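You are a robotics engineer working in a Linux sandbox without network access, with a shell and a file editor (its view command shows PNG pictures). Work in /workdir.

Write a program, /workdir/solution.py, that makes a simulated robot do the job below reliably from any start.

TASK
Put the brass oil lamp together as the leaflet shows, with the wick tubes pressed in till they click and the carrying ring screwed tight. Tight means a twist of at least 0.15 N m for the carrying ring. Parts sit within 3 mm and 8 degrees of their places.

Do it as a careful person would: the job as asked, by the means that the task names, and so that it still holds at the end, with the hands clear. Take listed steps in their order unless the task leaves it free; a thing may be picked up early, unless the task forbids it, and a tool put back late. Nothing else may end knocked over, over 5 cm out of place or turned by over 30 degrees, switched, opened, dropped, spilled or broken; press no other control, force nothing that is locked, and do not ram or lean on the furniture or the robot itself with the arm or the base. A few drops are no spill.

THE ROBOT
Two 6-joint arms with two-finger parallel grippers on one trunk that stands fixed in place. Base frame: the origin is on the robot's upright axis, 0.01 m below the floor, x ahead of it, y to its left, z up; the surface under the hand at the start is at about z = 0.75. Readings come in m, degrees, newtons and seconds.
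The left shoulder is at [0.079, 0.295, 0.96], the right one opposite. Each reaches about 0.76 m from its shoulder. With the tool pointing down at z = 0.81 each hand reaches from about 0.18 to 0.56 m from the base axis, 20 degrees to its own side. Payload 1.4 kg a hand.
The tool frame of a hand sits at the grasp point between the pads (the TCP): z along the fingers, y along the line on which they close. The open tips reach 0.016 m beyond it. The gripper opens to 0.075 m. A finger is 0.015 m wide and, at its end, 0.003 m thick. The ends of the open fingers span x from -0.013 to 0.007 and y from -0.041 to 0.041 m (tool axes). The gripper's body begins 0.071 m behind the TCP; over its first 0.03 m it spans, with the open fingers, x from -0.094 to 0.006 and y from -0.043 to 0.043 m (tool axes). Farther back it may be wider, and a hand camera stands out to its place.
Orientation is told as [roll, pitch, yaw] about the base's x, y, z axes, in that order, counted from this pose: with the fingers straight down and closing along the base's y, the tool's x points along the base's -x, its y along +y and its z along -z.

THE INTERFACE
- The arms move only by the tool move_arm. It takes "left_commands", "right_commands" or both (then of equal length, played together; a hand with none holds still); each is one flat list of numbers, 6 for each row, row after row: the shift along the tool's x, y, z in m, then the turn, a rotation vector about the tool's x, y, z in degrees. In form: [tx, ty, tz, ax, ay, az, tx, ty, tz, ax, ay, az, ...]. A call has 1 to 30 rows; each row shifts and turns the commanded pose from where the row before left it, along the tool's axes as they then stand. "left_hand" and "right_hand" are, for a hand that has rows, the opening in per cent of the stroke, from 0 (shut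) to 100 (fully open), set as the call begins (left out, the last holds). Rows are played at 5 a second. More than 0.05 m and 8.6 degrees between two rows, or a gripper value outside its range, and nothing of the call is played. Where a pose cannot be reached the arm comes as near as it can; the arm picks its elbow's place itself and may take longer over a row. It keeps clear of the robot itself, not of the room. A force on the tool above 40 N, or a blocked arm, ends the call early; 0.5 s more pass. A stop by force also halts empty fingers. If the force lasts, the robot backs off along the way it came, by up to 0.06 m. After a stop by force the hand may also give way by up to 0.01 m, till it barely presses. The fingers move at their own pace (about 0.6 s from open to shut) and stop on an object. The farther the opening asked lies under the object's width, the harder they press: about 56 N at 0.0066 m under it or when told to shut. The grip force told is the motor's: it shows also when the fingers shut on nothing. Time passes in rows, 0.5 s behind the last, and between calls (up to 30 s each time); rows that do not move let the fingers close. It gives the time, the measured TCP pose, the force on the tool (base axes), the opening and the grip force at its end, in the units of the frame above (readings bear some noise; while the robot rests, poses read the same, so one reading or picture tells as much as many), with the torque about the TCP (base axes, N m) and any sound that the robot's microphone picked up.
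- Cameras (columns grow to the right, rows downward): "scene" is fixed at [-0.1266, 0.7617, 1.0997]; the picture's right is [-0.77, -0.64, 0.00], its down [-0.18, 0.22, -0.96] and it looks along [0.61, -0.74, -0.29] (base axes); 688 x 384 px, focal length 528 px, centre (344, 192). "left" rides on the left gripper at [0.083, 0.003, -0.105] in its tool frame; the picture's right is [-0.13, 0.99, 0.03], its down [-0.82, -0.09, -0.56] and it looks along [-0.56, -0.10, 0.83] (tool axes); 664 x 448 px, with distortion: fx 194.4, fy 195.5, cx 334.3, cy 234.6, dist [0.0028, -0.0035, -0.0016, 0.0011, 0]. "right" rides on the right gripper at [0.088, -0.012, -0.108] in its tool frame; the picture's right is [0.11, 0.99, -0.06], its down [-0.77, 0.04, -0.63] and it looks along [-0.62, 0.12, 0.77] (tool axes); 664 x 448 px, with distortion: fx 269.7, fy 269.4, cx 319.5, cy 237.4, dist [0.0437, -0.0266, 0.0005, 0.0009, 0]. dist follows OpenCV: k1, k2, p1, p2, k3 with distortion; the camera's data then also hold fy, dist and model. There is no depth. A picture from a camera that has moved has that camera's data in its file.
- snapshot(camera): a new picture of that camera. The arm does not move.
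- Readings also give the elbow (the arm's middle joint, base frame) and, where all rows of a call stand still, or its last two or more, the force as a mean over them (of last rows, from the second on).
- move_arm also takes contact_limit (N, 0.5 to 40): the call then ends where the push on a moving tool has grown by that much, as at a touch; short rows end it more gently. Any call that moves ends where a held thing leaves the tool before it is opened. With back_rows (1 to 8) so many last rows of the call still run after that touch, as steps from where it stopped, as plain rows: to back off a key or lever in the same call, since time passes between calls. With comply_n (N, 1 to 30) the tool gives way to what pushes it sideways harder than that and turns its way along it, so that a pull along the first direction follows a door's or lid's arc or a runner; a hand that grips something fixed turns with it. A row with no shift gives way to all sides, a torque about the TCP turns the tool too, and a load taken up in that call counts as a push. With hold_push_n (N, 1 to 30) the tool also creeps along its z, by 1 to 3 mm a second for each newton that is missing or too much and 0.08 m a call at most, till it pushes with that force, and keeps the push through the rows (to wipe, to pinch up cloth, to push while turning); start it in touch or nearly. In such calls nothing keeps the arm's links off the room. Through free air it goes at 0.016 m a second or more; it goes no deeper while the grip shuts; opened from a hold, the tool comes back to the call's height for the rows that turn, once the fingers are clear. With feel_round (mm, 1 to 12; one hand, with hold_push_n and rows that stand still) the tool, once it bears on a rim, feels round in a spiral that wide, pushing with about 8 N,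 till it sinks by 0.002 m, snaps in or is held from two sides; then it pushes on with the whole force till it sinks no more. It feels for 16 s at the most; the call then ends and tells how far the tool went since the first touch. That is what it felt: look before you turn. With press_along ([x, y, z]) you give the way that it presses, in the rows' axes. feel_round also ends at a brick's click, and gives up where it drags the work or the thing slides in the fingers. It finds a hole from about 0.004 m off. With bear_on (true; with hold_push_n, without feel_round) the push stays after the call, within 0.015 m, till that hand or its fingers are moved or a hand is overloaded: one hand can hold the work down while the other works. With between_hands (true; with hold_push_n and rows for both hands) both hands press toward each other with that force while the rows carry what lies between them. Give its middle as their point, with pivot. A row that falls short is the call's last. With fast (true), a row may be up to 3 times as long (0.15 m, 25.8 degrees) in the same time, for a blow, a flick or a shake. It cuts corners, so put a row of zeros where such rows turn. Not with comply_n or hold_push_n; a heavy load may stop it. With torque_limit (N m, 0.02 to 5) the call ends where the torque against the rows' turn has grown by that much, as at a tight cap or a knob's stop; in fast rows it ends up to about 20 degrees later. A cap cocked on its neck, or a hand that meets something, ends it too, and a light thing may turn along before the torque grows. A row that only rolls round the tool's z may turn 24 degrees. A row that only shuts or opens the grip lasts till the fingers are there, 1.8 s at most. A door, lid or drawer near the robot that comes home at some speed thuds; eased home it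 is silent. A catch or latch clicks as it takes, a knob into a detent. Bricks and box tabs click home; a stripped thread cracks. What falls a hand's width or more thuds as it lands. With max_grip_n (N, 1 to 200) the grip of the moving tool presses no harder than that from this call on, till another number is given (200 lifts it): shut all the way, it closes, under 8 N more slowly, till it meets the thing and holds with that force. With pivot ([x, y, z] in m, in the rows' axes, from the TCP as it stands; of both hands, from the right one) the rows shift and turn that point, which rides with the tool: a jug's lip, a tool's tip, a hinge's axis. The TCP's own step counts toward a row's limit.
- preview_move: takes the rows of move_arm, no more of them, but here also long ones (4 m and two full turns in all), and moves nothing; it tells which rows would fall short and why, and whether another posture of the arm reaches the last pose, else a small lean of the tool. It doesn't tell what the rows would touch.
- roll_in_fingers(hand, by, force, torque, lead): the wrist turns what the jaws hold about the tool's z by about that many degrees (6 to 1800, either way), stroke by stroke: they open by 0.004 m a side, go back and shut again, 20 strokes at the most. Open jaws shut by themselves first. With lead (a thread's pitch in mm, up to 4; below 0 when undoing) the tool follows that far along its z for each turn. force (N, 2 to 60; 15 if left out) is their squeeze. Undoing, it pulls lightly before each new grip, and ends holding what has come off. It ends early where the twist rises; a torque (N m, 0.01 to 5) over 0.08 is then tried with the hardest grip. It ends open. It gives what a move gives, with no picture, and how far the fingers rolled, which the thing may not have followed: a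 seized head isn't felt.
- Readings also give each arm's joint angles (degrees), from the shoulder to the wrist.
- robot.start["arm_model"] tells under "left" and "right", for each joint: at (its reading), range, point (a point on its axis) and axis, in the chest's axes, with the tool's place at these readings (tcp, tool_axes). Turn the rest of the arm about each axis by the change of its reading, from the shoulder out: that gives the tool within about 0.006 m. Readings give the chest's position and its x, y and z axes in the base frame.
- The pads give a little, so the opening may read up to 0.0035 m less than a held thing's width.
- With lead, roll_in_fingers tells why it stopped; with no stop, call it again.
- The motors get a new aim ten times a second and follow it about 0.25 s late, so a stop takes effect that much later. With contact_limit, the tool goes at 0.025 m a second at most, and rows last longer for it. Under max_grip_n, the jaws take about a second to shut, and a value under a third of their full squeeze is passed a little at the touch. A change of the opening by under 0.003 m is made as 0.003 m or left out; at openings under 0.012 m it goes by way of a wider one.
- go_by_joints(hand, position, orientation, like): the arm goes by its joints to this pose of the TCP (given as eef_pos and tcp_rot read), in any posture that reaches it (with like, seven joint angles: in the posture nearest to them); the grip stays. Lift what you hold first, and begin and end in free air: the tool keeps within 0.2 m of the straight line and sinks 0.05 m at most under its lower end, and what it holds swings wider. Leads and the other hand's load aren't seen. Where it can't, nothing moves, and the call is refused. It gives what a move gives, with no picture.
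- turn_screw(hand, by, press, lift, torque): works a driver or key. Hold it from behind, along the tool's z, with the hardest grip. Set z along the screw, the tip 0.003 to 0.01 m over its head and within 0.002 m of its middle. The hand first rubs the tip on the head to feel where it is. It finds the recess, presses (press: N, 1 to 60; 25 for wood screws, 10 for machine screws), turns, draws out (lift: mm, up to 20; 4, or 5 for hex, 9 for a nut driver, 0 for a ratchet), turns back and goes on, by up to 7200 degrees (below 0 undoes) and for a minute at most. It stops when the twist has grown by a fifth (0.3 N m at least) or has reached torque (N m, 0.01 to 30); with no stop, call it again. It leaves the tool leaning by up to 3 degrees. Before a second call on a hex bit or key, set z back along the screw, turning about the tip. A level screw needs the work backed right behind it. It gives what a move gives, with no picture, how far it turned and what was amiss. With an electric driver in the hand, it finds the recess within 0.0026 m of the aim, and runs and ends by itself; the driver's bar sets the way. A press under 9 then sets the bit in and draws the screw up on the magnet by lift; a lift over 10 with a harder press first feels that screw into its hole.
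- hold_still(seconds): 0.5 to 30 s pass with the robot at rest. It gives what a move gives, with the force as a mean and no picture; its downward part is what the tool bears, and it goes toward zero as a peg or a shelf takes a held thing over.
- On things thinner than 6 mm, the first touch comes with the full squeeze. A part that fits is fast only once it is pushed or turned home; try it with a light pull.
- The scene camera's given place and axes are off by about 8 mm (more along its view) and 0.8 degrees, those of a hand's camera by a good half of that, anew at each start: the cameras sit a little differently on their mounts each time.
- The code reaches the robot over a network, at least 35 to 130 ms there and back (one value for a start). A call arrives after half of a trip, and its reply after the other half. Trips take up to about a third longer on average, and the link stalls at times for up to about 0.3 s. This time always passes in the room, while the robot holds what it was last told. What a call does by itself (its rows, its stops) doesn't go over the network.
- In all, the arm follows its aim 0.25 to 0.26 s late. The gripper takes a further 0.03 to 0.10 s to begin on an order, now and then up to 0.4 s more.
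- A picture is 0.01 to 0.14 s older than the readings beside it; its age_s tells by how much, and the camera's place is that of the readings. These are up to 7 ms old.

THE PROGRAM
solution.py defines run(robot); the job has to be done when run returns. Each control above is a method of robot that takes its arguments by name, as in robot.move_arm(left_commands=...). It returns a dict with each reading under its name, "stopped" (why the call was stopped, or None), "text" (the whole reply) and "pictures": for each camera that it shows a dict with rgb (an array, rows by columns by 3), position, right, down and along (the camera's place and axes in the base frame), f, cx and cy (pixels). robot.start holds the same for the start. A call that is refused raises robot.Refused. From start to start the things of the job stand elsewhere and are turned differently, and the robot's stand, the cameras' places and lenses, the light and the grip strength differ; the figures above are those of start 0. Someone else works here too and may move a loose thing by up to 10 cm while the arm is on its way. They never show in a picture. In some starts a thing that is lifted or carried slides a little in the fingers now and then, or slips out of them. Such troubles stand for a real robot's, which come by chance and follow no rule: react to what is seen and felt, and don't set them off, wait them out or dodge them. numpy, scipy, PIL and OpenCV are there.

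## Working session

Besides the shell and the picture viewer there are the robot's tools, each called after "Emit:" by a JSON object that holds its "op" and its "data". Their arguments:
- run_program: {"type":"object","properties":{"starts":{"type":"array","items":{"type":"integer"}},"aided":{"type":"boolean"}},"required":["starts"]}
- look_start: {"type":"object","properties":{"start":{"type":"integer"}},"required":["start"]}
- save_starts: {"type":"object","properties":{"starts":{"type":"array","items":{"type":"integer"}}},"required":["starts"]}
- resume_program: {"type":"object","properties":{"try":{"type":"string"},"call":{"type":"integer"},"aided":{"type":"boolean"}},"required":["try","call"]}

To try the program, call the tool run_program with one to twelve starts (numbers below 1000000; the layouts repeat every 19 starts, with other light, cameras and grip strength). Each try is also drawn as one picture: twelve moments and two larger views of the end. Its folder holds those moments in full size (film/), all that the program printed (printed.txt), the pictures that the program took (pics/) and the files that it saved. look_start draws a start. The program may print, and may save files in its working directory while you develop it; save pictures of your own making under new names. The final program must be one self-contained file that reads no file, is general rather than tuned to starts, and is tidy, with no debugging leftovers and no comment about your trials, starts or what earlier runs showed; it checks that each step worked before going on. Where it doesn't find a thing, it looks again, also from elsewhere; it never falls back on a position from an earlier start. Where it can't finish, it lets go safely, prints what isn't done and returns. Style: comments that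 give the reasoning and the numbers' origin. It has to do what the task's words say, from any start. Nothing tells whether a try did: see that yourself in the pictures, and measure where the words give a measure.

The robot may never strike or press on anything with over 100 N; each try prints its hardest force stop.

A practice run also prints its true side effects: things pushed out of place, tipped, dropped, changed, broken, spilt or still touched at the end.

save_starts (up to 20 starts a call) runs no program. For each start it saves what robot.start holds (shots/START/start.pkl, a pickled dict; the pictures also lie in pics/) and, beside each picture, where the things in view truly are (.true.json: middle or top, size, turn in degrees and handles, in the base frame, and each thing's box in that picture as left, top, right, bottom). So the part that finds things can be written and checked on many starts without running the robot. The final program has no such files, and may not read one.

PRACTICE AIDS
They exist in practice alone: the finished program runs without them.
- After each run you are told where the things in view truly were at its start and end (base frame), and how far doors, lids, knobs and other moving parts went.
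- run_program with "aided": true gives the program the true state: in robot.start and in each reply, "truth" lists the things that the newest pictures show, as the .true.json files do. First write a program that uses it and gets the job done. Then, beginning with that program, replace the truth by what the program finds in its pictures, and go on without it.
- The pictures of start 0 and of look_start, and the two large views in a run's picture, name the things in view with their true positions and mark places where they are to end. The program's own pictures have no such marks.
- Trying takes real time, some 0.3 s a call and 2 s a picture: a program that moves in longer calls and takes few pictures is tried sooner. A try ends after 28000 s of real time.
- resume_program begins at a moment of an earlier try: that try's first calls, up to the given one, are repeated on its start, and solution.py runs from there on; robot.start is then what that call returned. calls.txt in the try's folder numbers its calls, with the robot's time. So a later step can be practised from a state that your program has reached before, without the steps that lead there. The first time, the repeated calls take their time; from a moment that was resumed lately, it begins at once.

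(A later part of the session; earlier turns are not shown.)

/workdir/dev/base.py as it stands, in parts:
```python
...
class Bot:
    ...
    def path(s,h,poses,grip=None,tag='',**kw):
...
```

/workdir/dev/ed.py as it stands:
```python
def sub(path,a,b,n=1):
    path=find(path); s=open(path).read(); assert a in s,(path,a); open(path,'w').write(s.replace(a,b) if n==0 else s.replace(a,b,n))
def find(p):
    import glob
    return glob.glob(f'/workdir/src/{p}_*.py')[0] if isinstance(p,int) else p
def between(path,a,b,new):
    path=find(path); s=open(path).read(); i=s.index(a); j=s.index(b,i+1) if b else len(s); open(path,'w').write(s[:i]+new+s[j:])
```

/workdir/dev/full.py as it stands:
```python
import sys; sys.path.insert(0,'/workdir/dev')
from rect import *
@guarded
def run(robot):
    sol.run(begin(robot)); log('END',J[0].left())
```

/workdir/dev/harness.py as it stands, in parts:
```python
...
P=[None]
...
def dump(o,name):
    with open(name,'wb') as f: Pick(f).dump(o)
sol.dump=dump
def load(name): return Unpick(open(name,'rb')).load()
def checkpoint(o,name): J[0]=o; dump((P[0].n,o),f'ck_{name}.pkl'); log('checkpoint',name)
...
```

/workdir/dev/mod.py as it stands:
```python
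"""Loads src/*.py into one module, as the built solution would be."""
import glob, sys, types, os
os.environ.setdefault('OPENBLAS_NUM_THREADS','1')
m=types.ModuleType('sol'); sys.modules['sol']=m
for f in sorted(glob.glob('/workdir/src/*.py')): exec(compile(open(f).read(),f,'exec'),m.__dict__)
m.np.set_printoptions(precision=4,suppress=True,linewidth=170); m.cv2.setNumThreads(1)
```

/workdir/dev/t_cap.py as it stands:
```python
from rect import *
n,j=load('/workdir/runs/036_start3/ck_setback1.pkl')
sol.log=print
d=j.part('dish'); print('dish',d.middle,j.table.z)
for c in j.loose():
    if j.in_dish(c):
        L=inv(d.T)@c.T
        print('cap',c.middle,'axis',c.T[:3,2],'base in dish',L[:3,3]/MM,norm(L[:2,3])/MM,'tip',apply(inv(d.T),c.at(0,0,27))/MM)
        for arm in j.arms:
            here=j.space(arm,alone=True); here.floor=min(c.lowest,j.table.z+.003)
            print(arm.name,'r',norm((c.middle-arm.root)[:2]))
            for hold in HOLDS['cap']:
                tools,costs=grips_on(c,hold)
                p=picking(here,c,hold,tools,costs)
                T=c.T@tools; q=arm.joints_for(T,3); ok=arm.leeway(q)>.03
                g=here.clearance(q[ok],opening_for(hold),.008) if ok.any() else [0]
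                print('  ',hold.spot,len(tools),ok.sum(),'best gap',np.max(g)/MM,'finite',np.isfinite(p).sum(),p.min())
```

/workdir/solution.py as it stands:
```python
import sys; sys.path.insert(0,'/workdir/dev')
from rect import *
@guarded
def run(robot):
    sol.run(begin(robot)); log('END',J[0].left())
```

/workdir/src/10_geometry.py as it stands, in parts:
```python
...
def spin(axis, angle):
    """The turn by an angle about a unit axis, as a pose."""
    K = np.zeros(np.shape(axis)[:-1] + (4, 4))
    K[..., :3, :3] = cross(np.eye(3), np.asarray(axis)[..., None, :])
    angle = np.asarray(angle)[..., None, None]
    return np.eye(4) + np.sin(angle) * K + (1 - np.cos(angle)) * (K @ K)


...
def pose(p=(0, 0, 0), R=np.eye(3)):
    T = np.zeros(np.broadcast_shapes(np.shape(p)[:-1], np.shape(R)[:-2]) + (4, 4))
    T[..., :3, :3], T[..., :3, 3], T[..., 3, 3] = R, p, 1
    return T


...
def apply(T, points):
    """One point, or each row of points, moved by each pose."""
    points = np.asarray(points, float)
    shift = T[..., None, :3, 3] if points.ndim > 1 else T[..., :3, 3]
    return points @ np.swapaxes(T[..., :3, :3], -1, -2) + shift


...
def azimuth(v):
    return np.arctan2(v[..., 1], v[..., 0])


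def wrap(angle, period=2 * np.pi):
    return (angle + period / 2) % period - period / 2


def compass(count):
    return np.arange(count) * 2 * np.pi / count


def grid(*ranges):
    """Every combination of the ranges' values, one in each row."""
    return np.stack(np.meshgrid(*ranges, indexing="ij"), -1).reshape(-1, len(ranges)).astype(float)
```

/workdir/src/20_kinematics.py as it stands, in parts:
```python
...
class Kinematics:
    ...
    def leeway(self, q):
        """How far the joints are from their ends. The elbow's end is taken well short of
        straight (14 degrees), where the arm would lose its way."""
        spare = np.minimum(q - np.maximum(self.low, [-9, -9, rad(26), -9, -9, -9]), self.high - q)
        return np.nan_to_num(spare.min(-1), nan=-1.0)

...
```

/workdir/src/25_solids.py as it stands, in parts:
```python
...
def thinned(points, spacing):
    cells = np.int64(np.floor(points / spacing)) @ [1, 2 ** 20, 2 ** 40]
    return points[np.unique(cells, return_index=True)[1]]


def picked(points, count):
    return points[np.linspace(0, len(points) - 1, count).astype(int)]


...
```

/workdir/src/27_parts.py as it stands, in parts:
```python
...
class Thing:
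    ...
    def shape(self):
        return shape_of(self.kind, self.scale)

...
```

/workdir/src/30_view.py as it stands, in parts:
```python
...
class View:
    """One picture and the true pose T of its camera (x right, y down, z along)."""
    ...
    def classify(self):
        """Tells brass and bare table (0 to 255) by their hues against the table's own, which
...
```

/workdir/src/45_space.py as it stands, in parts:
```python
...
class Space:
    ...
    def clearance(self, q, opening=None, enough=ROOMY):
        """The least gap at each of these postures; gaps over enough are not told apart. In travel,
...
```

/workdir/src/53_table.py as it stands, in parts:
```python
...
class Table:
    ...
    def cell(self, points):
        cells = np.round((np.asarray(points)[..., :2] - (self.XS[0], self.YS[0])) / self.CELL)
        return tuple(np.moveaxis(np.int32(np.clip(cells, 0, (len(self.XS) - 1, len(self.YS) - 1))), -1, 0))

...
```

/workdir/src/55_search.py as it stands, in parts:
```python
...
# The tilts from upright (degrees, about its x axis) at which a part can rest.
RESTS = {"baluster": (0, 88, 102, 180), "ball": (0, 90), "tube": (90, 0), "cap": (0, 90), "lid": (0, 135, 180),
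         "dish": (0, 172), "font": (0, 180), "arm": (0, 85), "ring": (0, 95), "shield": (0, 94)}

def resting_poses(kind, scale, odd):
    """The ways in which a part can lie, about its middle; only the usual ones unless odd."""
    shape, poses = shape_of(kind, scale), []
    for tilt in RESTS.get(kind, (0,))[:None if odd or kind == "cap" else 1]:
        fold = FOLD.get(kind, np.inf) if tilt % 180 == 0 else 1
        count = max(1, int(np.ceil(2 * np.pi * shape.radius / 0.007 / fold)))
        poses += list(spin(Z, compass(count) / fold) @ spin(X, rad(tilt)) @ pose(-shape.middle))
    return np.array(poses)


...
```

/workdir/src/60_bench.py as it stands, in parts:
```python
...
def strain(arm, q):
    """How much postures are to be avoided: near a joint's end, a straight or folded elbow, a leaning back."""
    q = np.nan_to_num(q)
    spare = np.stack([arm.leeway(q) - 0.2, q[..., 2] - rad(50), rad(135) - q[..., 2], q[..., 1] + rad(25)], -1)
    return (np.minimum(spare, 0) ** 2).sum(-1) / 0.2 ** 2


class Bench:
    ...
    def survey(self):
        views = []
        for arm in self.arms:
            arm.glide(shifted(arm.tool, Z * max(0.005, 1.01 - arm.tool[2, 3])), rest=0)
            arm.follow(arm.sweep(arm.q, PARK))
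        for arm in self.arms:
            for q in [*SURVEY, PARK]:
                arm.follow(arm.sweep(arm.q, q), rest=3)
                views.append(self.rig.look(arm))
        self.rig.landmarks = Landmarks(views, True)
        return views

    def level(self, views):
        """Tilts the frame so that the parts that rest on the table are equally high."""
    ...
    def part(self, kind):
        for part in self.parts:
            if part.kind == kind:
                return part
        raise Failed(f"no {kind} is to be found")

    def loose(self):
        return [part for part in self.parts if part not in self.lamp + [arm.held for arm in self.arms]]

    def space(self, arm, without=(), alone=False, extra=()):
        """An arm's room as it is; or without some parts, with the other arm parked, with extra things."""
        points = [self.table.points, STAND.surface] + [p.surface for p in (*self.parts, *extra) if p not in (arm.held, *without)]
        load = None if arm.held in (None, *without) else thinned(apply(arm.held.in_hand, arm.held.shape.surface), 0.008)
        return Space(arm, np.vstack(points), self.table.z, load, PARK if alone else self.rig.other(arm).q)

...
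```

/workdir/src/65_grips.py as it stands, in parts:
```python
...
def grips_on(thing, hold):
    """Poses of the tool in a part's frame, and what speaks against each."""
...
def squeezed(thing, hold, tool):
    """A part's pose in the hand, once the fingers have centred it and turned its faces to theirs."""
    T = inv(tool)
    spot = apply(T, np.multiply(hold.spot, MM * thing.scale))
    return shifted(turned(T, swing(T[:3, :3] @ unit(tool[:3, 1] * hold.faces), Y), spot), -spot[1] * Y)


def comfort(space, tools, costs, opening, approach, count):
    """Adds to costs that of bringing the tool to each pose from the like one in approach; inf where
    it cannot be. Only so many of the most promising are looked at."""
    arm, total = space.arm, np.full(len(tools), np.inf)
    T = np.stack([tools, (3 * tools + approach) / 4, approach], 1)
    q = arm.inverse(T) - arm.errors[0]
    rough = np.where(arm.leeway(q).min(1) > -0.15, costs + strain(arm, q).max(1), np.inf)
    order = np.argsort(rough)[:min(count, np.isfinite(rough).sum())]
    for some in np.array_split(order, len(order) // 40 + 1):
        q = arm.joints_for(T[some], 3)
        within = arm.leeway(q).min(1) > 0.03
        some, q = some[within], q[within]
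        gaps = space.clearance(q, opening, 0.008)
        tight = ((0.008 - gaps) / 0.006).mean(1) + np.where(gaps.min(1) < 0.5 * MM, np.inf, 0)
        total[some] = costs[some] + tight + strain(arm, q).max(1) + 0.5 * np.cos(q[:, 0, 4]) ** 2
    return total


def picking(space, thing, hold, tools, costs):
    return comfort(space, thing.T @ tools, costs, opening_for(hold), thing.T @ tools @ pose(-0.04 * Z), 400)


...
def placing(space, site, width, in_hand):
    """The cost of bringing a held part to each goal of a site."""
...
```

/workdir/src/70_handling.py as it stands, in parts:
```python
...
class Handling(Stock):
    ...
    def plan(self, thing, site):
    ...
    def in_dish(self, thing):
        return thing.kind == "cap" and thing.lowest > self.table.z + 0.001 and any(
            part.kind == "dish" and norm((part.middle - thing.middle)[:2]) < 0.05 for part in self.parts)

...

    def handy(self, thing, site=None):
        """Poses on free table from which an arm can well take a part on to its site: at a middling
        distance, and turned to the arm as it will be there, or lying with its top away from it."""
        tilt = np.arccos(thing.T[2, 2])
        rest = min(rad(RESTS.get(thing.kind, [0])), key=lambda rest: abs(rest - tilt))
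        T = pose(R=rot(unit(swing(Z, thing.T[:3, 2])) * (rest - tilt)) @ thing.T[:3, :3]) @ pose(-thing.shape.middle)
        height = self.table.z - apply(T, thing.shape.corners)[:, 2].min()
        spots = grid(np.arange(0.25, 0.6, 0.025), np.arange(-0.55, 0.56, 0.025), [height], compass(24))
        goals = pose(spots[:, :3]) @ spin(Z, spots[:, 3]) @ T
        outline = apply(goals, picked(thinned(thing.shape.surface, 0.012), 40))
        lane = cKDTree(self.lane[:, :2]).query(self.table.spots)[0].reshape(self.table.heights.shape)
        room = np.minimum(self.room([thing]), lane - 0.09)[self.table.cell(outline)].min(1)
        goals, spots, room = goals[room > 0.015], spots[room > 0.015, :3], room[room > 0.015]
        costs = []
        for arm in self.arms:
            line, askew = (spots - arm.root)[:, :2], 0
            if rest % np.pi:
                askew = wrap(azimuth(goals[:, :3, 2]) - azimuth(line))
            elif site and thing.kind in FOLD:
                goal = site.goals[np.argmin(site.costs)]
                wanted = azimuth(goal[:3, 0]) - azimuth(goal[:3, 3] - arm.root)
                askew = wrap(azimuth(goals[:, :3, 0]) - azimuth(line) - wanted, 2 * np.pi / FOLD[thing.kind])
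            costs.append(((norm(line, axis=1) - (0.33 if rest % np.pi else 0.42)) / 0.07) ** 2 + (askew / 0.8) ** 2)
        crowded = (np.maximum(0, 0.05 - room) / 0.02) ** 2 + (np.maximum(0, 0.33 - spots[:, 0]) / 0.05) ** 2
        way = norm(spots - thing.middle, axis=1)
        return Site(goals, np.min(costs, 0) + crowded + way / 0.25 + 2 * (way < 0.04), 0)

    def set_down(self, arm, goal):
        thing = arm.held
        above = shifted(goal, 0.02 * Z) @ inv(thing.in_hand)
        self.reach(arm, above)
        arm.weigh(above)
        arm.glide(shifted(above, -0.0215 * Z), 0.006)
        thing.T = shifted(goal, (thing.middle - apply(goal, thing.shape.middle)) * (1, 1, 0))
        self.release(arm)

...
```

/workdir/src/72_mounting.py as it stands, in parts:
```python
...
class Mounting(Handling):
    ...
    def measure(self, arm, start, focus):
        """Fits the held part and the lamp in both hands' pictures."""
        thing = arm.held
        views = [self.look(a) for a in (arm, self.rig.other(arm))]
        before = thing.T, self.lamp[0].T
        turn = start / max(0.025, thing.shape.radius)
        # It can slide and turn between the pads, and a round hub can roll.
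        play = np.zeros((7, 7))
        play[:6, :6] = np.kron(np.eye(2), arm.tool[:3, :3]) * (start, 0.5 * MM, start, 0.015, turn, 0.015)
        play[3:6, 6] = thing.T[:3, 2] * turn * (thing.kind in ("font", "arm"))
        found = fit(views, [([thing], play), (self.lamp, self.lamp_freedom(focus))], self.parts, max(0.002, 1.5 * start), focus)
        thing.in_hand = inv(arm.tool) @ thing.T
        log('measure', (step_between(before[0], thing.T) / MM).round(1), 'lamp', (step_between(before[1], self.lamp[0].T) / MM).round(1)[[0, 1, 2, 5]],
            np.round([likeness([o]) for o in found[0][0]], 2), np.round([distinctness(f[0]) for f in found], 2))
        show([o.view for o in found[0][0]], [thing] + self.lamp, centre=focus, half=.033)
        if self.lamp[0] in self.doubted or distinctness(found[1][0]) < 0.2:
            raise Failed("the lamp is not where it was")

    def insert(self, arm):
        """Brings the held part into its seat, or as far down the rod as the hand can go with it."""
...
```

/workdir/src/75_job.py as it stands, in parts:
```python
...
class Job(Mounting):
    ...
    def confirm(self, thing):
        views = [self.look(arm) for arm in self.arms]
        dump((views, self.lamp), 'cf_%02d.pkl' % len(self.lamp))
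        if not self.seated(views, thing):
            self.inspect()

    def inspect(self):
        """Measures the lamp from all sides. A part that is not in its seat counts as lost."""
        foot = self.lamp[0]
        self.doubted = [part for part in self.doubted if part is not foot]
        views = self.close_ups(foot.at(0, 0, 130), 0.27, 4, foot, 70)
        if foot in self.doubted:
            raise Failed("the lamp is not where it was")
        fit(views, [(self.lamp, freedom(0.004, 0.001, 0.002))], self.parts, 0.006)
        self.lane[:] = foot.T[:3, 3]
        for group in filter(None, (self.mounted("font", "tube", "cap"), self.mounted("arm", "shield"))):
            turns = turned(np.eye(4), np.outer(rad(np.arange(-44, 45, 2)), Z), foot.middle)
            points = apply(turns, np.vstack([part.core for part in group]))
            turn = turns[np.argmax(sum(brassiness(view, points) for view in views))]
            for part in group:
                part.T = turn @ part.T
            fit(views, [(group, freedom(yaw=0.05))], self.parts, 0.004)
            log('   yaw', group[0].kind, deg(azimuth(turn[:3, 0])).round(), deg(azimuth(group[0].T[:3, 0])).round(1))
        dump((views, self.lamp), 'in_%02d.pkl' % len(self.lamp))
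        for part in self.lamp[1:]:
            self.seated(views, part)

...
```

```bash
cd /workdir/dev && cat >> t_cap.py <<'E'
        site=j.handy(c); k=np.argmin(site.costs); print(len(site.goals),site.costs.min(),site.goals[k])
        arm=j.arms[0]; here=j.space(arm,alone=True); there=j.space(arm,[c],alone=True)
        hold=HOLDS['cap'][0]; tools,costs=grips_on(c,hold); p=picking(here,c,hold,tools,costs)
        for k in np.argsort(p)[:12]:
            T=c.T@tools[k]; ih=squeezed(c,hold,tools[k])
            print(round(p[k],1),T[:3,2].round(2),T[:3,1].round(2),'axis in hand',ih[:3,2].round(2),placing(there,site,.015,ih).min())
E
python t_cap.py | tail -18; grep -n "cap" ../runs/028_start14/log.txt | grep plan | cut -c1-170
```

```text
   (0, 0, 9) 1690 267 best gap 2.8301843630882337 finite 5 5.664283604598221
   (0, 0, 11) 1690 270 best gap 3.2583485729287296 finite 17 5.666279273510122
5104 1.2073358067782793 [[-0.029  -0.0001  0.9996  0.3613]
 [ 0.9996  0.0023  0.029   0.2996]
 [-0.0023  1.     -0.      0.7499]
 [ 0.      0.      0.      1.    ]]
3.2 [ 0.47  0.01 -0.88] [-0.03  1.   -0.  ] axis in hand [ 0.49 -0.   -0.87] inf
3.2 [ 0.53  0.02 -0.85] [-0.03  1.   -0.  ] axis in hand [ 0.43 -0.   -0.9 ] inf
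3.3 [ 0.59  0.02 -0.81] [-0.03  1.   -0.  ] axis in hand [ 0.36 -0.   -0.93] inf
3.3 [ 0.64  0.02 -0.77] [-0.03  1.   -0.  ] axis in hand [ 0.3  -0.   -0.95] inf
3.3 [ 0.69  0.02 -0.72] [-0.03  1.   -0.  ] axis in hand [ 0.23 -0.   -0.97] inf
3.5 [ 0.41  0.01 -0.91] [-0.03  1.   -0.  ] axis in hand [ 0.55 -0.   -0.84] inf
3.6 [ 0.51  0.15 -0.85] [0.16 0.95 0.26] axis in hand [ 0.46 -0.   -0.89] inf
3.6 [ 0.52 -0.12 -0.85] [-0.21  0.94 -0.26] axis in hand [ 0.46  0.   -0.89] inf
3.7 [ 0.57 -0.14 -0.81] [-0.19  0.94 -0.29] axis in hand [ 0.4   0.   -0.91] inf
3.7 [ 0.56  0.17 -0.81] [0.14 0.95 0.29] axis in hand [ 0.4   0.   -0.91] inf
3.9 [ 0.46 -0.11 -0.88] [-0.23  0.94 -0.23] axis in hand [ 0.51  0.   -0.86] inf
4.2 [ 0.63 -0.15 -0.77] [-0.17  0.93 -0.32] axis in hand [ 0.35 -0.   -0.94] inf
243:626 1100s plan cap [0.336 0.485 0.749] ('left', 0.37, (0, 0, 9), 28, array([ 0.438, -0.061,  0.891]))
244:626 1100s plan cap [0.434 0.171 0.749] ('left', 0.37, (0, 0, 9), 28, array([ 0.438, -0.061,  0.891]))
245:626 1100s plan cap [0.498 0.157 0.749] ('left', 0.37, (0, 0, 9), 28, array([ 0.438, -0.061,  0.891]))
246:626 1100s plan cap [0.525 0.307 0.743] ('left', 3.79, (0, 0, 9), 82, array([ 0.438, -0.061,  0.891]))
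248:634 1118s plan cap [0.434 0.171 0.749] ('left', 0.37, (0, 0, 9), 28, array([ 0.438, -0.061,  0.891]))
260:662 1157s plan cap [0.336 0.485 0.749] ('left', 0.33, (0, 0, 9), 24, array([0.388, 0.009, 0.891]))
261:662 1157s plan cap [0.498 0.157 0.749] ('left', 0.33, (0, 0, 9), 24, array([0.388, 0.009, 0.891]))
262:662 1157s plan cap [0.525 0.307 0.743] ('left', 3.36, (0, 0, 9), 86, array([0.388, 0.009, 0.891]))
264:670 1174s plan cap [0.498 0.157 0.749] ('left', 0.33, (0, 0, 9), 24, array([0.388, 0.009, 0.891]))
276:694 1208s plan cap [0.336 0.485 0.749] ('left', 0.38, (0, 0, 9), 28, array([ 0.367, -0.11 ,  0.891]))
277:694 1208s plan cap [0.525 0.307 0.743] ('left', 3.6, (0, 0, 9), 82, array([ 0.367, -0.11 ,  0.891]))
279:702 1226s plan cap [0.336 0.484 0.75 ] ('left', 0.38, (0, 0, 9), 28, array([ 0.367, -0.11 ,  0.891]))
292:738 1281s plan cap [0.526 0.307 0.743] ('left', 3.35, (0, 0, 9), 85, array([ 0.317, -0.04 ,  0.891]))
```

```bash
cd /workdir/dev && cat > e2.py <<'E'
from ed import *
between(70,'    def handy(self','    def set_down(self','''    def handy(self, thing, site=None):
        """Poses on free table from which an arm can well take a part on to its site: at a middling
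        distance, and turned to the arm as it will be there; or else lying with its top away from it."""
        rests = rad([rest for rest in RESTS[thing.kind] if rest or thing.kind != "shield"])
        T = spin(X, rests * np.sign(thing.T[2, 1] + 0.1)) @ pose(-thing.shape.middle)
        if thing.kind not in FOLD:
            T = T @ spin(Z, np.sign(thing.T[2, 1] + 0.1) * np.pi / 2 - azimuth(thing.T[2]))
        T[:, 2, 3] += self.table.z - apply(T, thing.shape.corners)[..., 2].min(1)
        spots = grid(np.arange(0.25, 0.6, 0.025), np.arange(-0.55, 0.56, 0.025), [0], compass(24))
        goals = (pose(spots[:, :3]) @ spin(Z, spots[:, 3]) @ T[:, None]).reshape(-1, 4, 4)
        outline = apply(goals, picked(thinned(thing.shape.surface, 0.012), 40))
        lane = cKDTree(self.lane[:, :2]).query(self.table.spots)[0].reshape(self.table.heights.shape)
        room = np.minimum(self.room([thing]), lane - 0.09)[self.table.cell(outline)].min(1)
        goals, room = goals[room > 0.015], room[room > 0.015]
        spots, lying, costs = apply(goals, thing.shape.middle), goals[:, 2, 2] < 0.9, []
        for arm in self.arms:
            line, askew = (spots - arm.root)[:, :2], 0
            if site and thing.kind in FOLD:
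                goal = site.goals[np.argmin(site.costs)]
                wanted = azimuth(goal[:3, 0]) - azimuth(goal[:3, 3] - arm.root)
                askew = wrap(azimuth(goals[:, :3, 0]) - azimuth(line) - wanted, 2 * np.pi / FOLD[thing.kind])
            askew = np.where(lying, wrap(azimuth(goals[:, :3, 2]) - azimuth(line)), askew)
            costs.append(((norm(line, axis=1) - np.where(lying, 0.33, 0.42)) / 0.07) ** 2 + (askew / 0.8) ** 2)
        crowded = (np.maximum(0, 0.05 - room) / 0.02) ** 2 + (np.maximum(0, 0.33 - spots[:, 0]) / 0.05) ** 2
        way = norm(spots - thing.middle, axis=1)
        return Site(goals, np.min(costs, 0) + crowded + way / 0.25 + 2 * (way < 0.04) + 5 * (T[0, 2, 2] - goals[:, 2, 2]), 0)

''')
sub(55,'''RESTS = {"baluster": (0, 88, 102, 180), "ball": (0, 90), "tube": (90, 0), "cap": (0, 90), "lid": (0, 135, 180),
         "dish": (0, 172), "font": (0, 180), "arm": (0, 85), "ring": (0, 95), "shield": (0, 94)}''','''RESTS = {"foot": [0], "baluster": (0, 88, 102, 180), "ball": (0, 90), "tube": [90], "cap": (0, 90),
         "lid": (0, 135, 180), "dish": (0, 172), "font": (0, 180), "arm": (0, 85), "ring": (0, 95), "shield": (0, 94)}''')
sub(55,"RESTS.get(kind, (0,))[:None","RESTS[kind][:None")
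sub(65,'''    rough = np.where(arm.leeway(q).min(1) > -0.15, costs + strain(arm, q).max(1), np.inf)
''','''    aloft = apply(tools, np.vstack([PALM.lumps[0], CAMERA.lumps[1]]))[..., 2].min(1) > space.floor
    rough = np.where(aloft & (arm.leeway(q).min(1) > -0.15), costs + strain(arm, q).max(1), np.inf)
''')
E
python e2.py; python t_cap.py | tail -12
```

```text
3.2 [ 0.47  0.01 -0.88] [-0.03  1.   -0.  ] axis in hand [ 0.49 -0.   -0.87] 1.8703924860239254
3.2 [ 0.53  0.02 -0.85] [-0.03  1.   -0.  ] axis in hand [ 0.43 -0.   -0.9 ] 1.8601630356230456
3.3 [ 0.59  0.02 -0.81] [-0.03  1.   -0.  ] axis in hand [ 0.36 -0.   -0.93] 1.7458505763456793
3.3 [ 0.64  0.02 -0.77] [-0.03  1.   -0.  ] axis in hand [ 0.3  -0.   -0.95] 1.7103380629995306
3.3 [ 0.69  0.02 -0.72] [-0.03  1.   -0.  ] axis in hand [ 0.23 -0.   -0.97] 1.6771629206292378
3.5 [ 0.41  0.01 -0.91] [-0.03  1.   -0.  ] axis in hand [ 0.55 -0.   -0.84] 1.8939068537781767
3.6 [ 0.51  0.15 -0.85] [0.16 0.95 0.26] axis in hand [ 0.46 -0.   -0.89] 1.8249836430165252
3.6 [ 0.52 -0.12 -0.85] [-0.21  0.94 -0.26] axis in hand [ 0.46  0.   -0.89] 1.8939228527802965
3.7 [ 0.57 -0.14 -0.81] [-0.19  0.94 -0.29] axis in hand [ 0.4   0.   -0.91] 1.7510506984216898
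3.7 [ 0.56  0.17 -0.81] [0.14 0.95 0.29] axis in hand [ 0.4   0.   -0.91] 1.791322662628477
3.9 [ 0.46 -0.11 -0.88] [-0.23  0.94 -0.23] axis in hand [ 0.51  0.   -0.86] 1.9285927788166093
4.2 [ 0.63 -0.15 -0.77] [-0.17  0.93 -0.32] axis in hand [ 0.35 -0.   -0.94] 1.7236250268511448
```

```bash
cd /workdir; ls -la runs/036_start0/*.pkl | head -5; du -sh runs/036_start0 runs/028_start14; cat src/35_calibration.py | sed -n 1,203p
```

```text
-rw-r--r-- 1 agent agent  95767226 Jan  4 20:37 runs/036_start0/ck_01.pkl
-rw-r--r-- 1 agent agent  95767789 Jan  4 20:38 runs/036_start0/ck_setback1.pkl
-rw-r--r-- 1 agent agent  95767789 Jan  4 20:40 runs/036_start0/ck_setback2.pkl
-rw-r--r-- 1 agent agent  95767789 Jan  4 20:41 runs/036_start0/ck_setback3.pkl
-rw-r--r-- 1 agent agent  95767789 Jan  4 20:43 runs/036_start0/ck_setback4.pkl
999M	runs/036_start0
446M	runs/028_start14
# ------------------------------------------------------------- calibration
# The readings are degrees off, but the room stands still: the errors are those
# with which the same features, seen from many postures, fall on the same spots.

def match_pair(a, b, tolerance, ratio):
    """Indices of features of two views that look alike and whose rays nearly meet."""
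    likeness = a.descriptors @ b.descriptors.T
    i, j = np.nonzero(likeness > 0.86)
    ra, rb = a.bearings[i] @ a.T[:3, :3].T, b.bearings[j] @ b.T[:3, :3].T
    line = unit(b.place - a.place)
    na, nb = cross(line, ra), cross(line, rb)
    miss = np.abs((na * rb).sum(1)) / np.sqrt((na ** 2 + nb ** 2).sum(1) / 2)
    parallax = np.arccos(np.clip(rb @ line, -1, 1)) - np.arccos(np.clip(ra @ line, -1, 1))
    keep = (miss < tolerance) & ((na * nb).sum(1) > 0) & (parallax > -tolerance) & ((ra * rb).sum(1) > 0.7)
    i, j = i[keep], j[keep]
    distance = np.sqrt(2 - 2 * np.minimum(likeness[i, j], 1))
    keep = np.ones(len(i), bool)
    for index in (i, j):   # tiles repeat: a match has to beat its rivals on both sides
        best, rival = np.full((2, max(likeness.shape)), 0.55)
        np.minimum.at(best, index, distance)
        np.minimum.at(rival, index, np.where(distance > best[index], distance, 1))
        keep &= distance < ratio * rival[index]
    return i[keep], j[keep]


def rows_to_sparse(values, columns, width):
    rows = np.repeat(np.arange(len(values)), values.shape[1])
    return sparse.csr_matrix((values.ravel(), (rows, columns.ravel())), shape=(len(values), width))


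def sighting_terms(places, axes, points, bearings):
    """Misses of points against their bearings, with derivatives by point and camera pose."""
    offset = points - places
    local = np.einsum("...ab,...a->...b", axes, offset)
    seen = local[:, :2] / local[:, 2:]
    by_local = np.concatenate([np.tile(np.eye(2), (len(seen), 1, 1)), -seen[..., None]], 2)
    by_point = by_local / local[:, 2, None, None] @ np.swapaxes(axes, -1, -2)
    by_pose = np.concatenate([-by_point, cross(by_point, offset[:, None])], 2)
    return seen - bearings[:, :2] / bearings[:, 2:], by_point, by_pose


class Landmarks:
    """Features of the room with their places, from which a hand's camera tells its pose."""

    # What the error model leaves unexplained in each joint (rad).
    LEFT_OVER = np.array([.0013, .0007, .0008, .001, .0011, .001])

    def __init__(self, views, rough):
        self.views = views
        self.arms = list(dict.fromkeys(v.arm for v in views))
        self.extra = np.zeros((len(views), 6))
        for view in views:
            if view.bearings is None:
                view.find_features()
        self.first = np.cumsum([0] + [len(v.blur) for v in views])
        self.owner = np.repeat(np.arange(len(views)), np.diff(self.first))
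        self.bearings = np.vstack([v.bearings for v in views])
        self.blur = np.concatenate([v.blur for v in views])
        if rough:   # two cameras, each up to 6 degrees off
            self.fit_pairs(self.match(0.14, 0.72), np.geomspace(0.08, 0.006, 20))
        pairs = self.match(0.02, 0.8)
        misses = self.fit_pairs(pairs, [0.01, 0.01] + [0.005] * 4)
        self.triangulate(pairs[np.abs(misses) < 0.005])
        self.adjust_bundle()
        self.descriptors = np.vstack([v.descriptors for v in views])[self.feature]

    def poses(self, features):
        T = np.array([v.T for v in self.views])[self.owner[features]]
        return T[:, :3, 3], T[:, :3, :3]

    def rays(self, features):
        places, axes = self.poses(features)
        return places, np.einsum("nab,nb->na", axes, self.bearings[features])

    def match(self, tolerance, ratio):
        pairs = [np.zeros((0, 2), int)]
        for (m, a), (n, b) in itertools.combinations(enumerate(self.views), 2):
            if 0.02 < norm(a.place - b.place) < 0.45:
                i, j = match_pair(a, b, tolerance, ratio)
                if len(i) >= 6:
                    pairs.append(np.c_[self.first[m] + i, self.first[n] + j])
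        pairs = np.vstack(pairs)
        if len(pairs) < 200:
            raise Failed("too few features in the pictures to calibrate the arms")
        return pairs

    def improve(self, hessian, gradient):
        """A Gauss-Newton step on the arms' errors, from the cost's derivatives by the views' poses."""
        count, spread = len(self.views), ERROR_SPREAD.ravel()
        shared = len(spread) * len(self.arms)
        D = np.zeros((count, 6, shared + 6 * count))
        for k, view in enumerate(self.views):
            _, by_errors, J = view.arm.camera_model(view.q, view.slack, self.extra[k])
            at = len(spread) * self.arms.index(view.arm)
            D[k, :, at:at + len(spread)] = by_errors * spread
            D[k, :, shared + 6 * k:shared + 6 * k + 6] = J * self.LEFT_OVER
        D = D.reshape(6 * count, -1)
        now = np.r_[np.ravel([(a.errors - ERROR_MEAN) / np.maximum(ERROR_SPREAD, 1e-9) for a in self.arms]),
                    np.ravel(self.extra / self.LEFT_OVER)]
        hessian, gradient = D.T @ hessian @ D + np.eye(len(now)), D.T @ gradient + now
        for k, arm in enumerate(self.arms):   # over the work, the fingertips are only some millimetres off
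            q = arm.inverse(hand_pose((0.38, arm.root[1] / 2, 0.82), 0, 0))
            camera, by_errors, _ = arm.camera_model(q, 0.0)
            tip = arm.true_pose(q)[:3, 3]
            by_errors[:, 6:12] = 0
            A = (by_errors[:3] + np.cross(by_errors[3:].T, tip - camera[:3, 3]).T) * spread / 0.003
            own = slice(k * len(spread), (k + 1) * len(spread))
            hessian[own, own] += A.T @ A
            gradient[own] += A.T @ (tip - arm.forward(q)[:3, 3]) / 0.003
        step = -np.linalg.solve(hessian, gradient)
        for arm, change in zip(self.arms, step[:shared].reshape((-1,) + ERROR_SPREAD.shape)):
            arm.errors = arm.errors + change * ERROR_SPREAD
        self.extra += step[shared:].reshape(-1, 6) * self.LEFT_OVER
        for view, extra in zip(self.views, self.extra):
            view.T = view.arm.camera_model(view.q, view.slack, extra)[0]
        return D @ step

    def fit_pairs(self, pairs, scales):
        """Makes the rays of matched features meet, heeding ever fewer that miss widely."""
        columns = (6 * self.owner[pairs][..., None] + np.arange(6)).reshape(-1, 12)
        for scale in scales:
            (pa, a), (pb, b) = self.rays(pairs[:, 0]), self.rays(pairs[:, 1])
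            line = pb - pa
            size = np.sqrt((cross(line, a) ** 2 + cross(line, b) ** 2).sum(1, keepdims=True) / 2)
            miss = (cross(a, b) * line).sum(1, keepdims=True) / size
            by_line = cross(a, b) / size - miss * line / (line ** 2).sum(1, keepdims=True)
            weight = 1 / (1 + (miss / scale) ** 2) / scale
            J = np.c_[-by_line, cross(a, cross(b, line)) / size, by_line, cross(b, cross(line, a)) / size]
            J = rows_to_sparse(J * weight, columns, 6 * len(self.views))
            self.improve((J.T @ J).toarray(), J.T @ (miss * weight)[:, 0])
        return miss[:, 0]

    def triangulate(self, pairs):
        links = sparse.csr_matrix((np.ones(len(pairs)), pairs.T), shape=(len(self.owner),) * 2)
        links = (links + links.T).tocsr()
        degree = np.diff(links.indptr)
        places, rays = self.rays(np.arange(len(degree)))
        free, points, tracks = degree > 0, [], []
        for seed in np.argsort(-degree)[:np.sum(degree > 1)]:
            if not free[seed]:
                continue
            track = links[seed].indices
            track = np.union1d(track, links[track].indices)
            track = track[free[track]]
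            across = np.eye(3) - rays[track, :, None] * rays[track, None]
            miss = np.zeros(len(track))
            for _ in range(6):
                weighted = across / (1 + (miss / 0.004) ** 2)[:, None, None]
                point = np.linalg.solve(weighted.sum(0) + 1e-10 * np.eye(3),
                                        np.einsum("nab,nb->a", weighted, places[track]))
                miss = norm(unit(point - places[track]) - rays[track], axis=1)
            track = track[miss < 0.008]
            if len(track) >= 3 and (rays[track] @ rays[track].T).min() < 0.99:
                free[track] = False
                points.append(point)
                tracks.append(track)
        if len(points) < 50:
            raise Failed("too few features in the pictures to calibrate the arms")
        self.points, self.feature = np.array(points), np.concatenate(tracks)
        self.point_of = np.repeat(np.arange(len(tracks)), [len(t) for t in tracks])

    def adjust_bundle(self):
        blur = self.blur[self.feature]
        pose_columns = np.repeat(6 * self.owner[self.feature, None] + np.arange(6), 2, 0)
        point_columns = np.repeat(3 * self.point_of[:, None] + np.arange(3), 2, 0)
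        count = len(self.points)
        for _ in range(6):
            miss, by_point, by_pose = sighting_terms(*self.poses(self.feature), self.points[self.point_of],
                                                     self.bearings[self.feature])
            weight = 1 / np.sqrt(blur ** 2 + (miss ** 2).sum(1) / 2)[:, None]
            by_point, by_pose, miss = by_point * weight[..., None], by_pose * weight[..., None], miss * weight
            A = rows_to_sparse(by_pose.reshape(-1, 6), pose_columns, 6 * len(self.views))
            B = rows_to_sparse(by_point.reshape(-1, 3), point_columns, 3 * count)
            blocks = np.tile(10 * np.eye(3), (count, 1, 1))
            np.add.at(blocks, self.point_of, np.swapaxes(by_point, 1, 2) @ by_point)
            self.doubt = np.linalg.inv(blocks)
            doubt = sparse.bsr_matrix((self.doubt, np.arange(count), np.arange(count + 1)))
            mixed, pull = A.T @ B, B.T @ miss.ravel()
            step = self.improve((A.T @ A - mixed @ doubt @ mixed.T).toarray(),
                                A.T @ miss.ravel() - mixed @ (doubt @ pull))
            self.points -= (doubt @ (pull + mixed.T @ step)).reshape(-1, 3)

    def locate(self, view):
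        """Corrects a new view's pose by the landmarks; returns the correction of each joint."""
        view.find_features()
        expected = unit(apply(inv(view.T), self.points))[self.point_of]
        near = cKDTree(expected).sparse_distance_matrix(cKDTree(view.bearings), 0.025, output_type="ndarray")
        likeness = (self.descriptors[near["i"]] * view.descriptors[near["j"]]).sum(1)
        near = near[np.argsort(-likeness)[:np.sum(likeness > 0.9)]]
        near = near[np.unique(near["j"], return_index=True)[1]]
        index, feature = self.point_of[near["i"]], near["j"]
        extra = np.zeros(6)
        for slackness in (8, 4, 2, 1.5, 1.5, 1.5) if len(index) >= 10 else ():
            T, _, J = view.arm.camera_model(view.q, view.slack, extra)
            miss, by_point, by_pose = sighting_terms(T[:3, 3], T[:3, :3], self.points[index], view.bearings[feature])
            variance = view.blur[feature] ** 2 + np.einsum("nia,nab,nib->n", by_point, self.doubt[index], by_point)
            weight = 1 / np.sqrt(variance) / (1 + (miss ** 2).sum(1) / variance / slackness ** 2)
            A = (by_pose * weight[:, None, None]).reshape(-1, 6) @ J
            prior = 1 / (1.5 * self.LEFT_OVER) ** 2
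            extra -= np.linalg.solve(A.T @ A + np.diag(prior), A.T @ (miss * weight[:, None]).ravel() + prior * extra)
        view.T = view.arm.camera_model(view.q, view.slack, extra)[0]
        view.support = len(index)
        return extra
```

```bash
cd /workdir/dev && grep -n "landmarks.views" ../src/*.py *.py | head -5; cat > e3.py <<'E'
from ed import *
sub(35,'''        self.descriptors = np.vstack([v.descriptors for v in views])[self.feature]
''','''        self.descriptors = np.vstack([v.descriptors for v in views])[self.feature]
        del self.views
''')
sub(72,'''        before = thing.T, self.lamp[0].T
''','''        before = thing.T, self.lamp[0].T
        dump((views, arm, self.lamp, self.parts, focus, start), 'm_%s' % thing.kind)
''')
sub(75,"dump((views, self.lamp), 'cf_%02d.pkl' % len(self.lamp))","dump((views, self.lamp, self.parts), 'cf_%s' % thing.kind)")
sub(75,"dump((views, self.lamp), 'in_%02d.pkl' % len(self.lamp))","dump((views, self.lamp, self.parts), 'in_%02d' % len(self.lamp))")
sub(60,"        return views\n\n    def level","        dump(views, 'survey')\n        checkpoint(self, 'cal')\n        return views\n\n    def level")
sub('/workdir/dev/harness.py',"sol.dump=dump\n",'''def _view(d):
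    v=View.__new__(View); v.__dict__.update(d); return v
def _set(v,d): v.__dict__.update(d)
class Light(Pick):
    def reducer_override(s,o):
        if isinstance(o,Landmarks): return type(None),()
        if isinstance(o,View): return _view,({k:x for k,x in o.__dict__.items() if k not in('colour','bare','descriptors','bearings','blur')},)
        return NotImplemented
def light(o,name):
    with open('d_%04d_%s.pkl'%(P[0].n if P[0] else 0,name),'wb') as f: Light(f).dump(o)
sol.dump=light
def lload(name):
    o=load(name); views=o[0] if isinstance(o,tuple) else o
    for v in views:
        if hasattr(v.arm,'table_colour'): v.classify()
    return o
''')
E
python e3.py; cd ..; rm runs/036_*/ck_setback[2-9].pkl runs/036_*/in_*.pkl; cp dev/full.py solution.py; python - <<'E'
import sys; sys.path.insert(0,'/workdir/dev')
from rect import *
import os; os.chdir('/workdir/tmp')
n,j=load('/workdir/runs/036_start3/ck_setback1.pkl')
light((j.rig.landmarks.views[:2],j.parts),'x'); print(os.path.getsize('d_0000_x.pkl')); v=lload('d_0000_x.pkl'); print(v[0][0].colour.shape)
sol.log=print
c=[c for c in j.loose() if j.in_dish(c)][0]; t=time.time(); j.plan(c,j.handy(c)); print(time.time()-t)
for k in ('arm','tube','dish'):
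    c=j.part(k); t=time.time(); j.plan(c,j.handy(c)); print(time.time()-t)
for a in j.arms: print(j.space(a).clearance(PARK[None]))
E
```

```text
t_b1.py:5:    b=Bench(rig); b.take_stock(rig.landmarks.views)
t_c1.py:7:        for v in rig.landmarks.views:
t_cal10.py:10:    elif isinstance(s,int): V=load(f'../runs/011_start{s}/ck_cal.pkl')[1].landmarks.views
t_d1.py:4:    rig=cal(s); V=rig.landmarks.views; t=time.time(); learn_table_colours(V); tb=Table(V)
t_d2.py:10:    rig=cal(s); V=rig.landmarks.views; learn_table_colours(V); tb=Table(V); t=time.time(); log('START',s)
1795446
(448, 664, 4)
plan cap [0.582 0.098 0.762] ('left', 4.99, (0, 0, 9), -17, array([0.475, 0.425, 0.742]))
3.33510422706604
plan arm [ 0.731 -0.363  0.764] ('right', 2.55, (0, 0, 35), 48, array([ 0.45 , -0.5  ,  0.742]))
0.6528174877166748
plan tube [0.326 0.072 0.75 ] ('left', 1.55, (0, 0, 15.5), 78, array([0.359, 0.3  , 0.75 ]))
1.9114303588867188
plan dish [0.563 0.099 0.754] ('left', 2.23, (0, 0, 15), 48, array([0.5  , 0.45 , 0.742]))
2.2672386169433594
[0.025]
[0.025]
```

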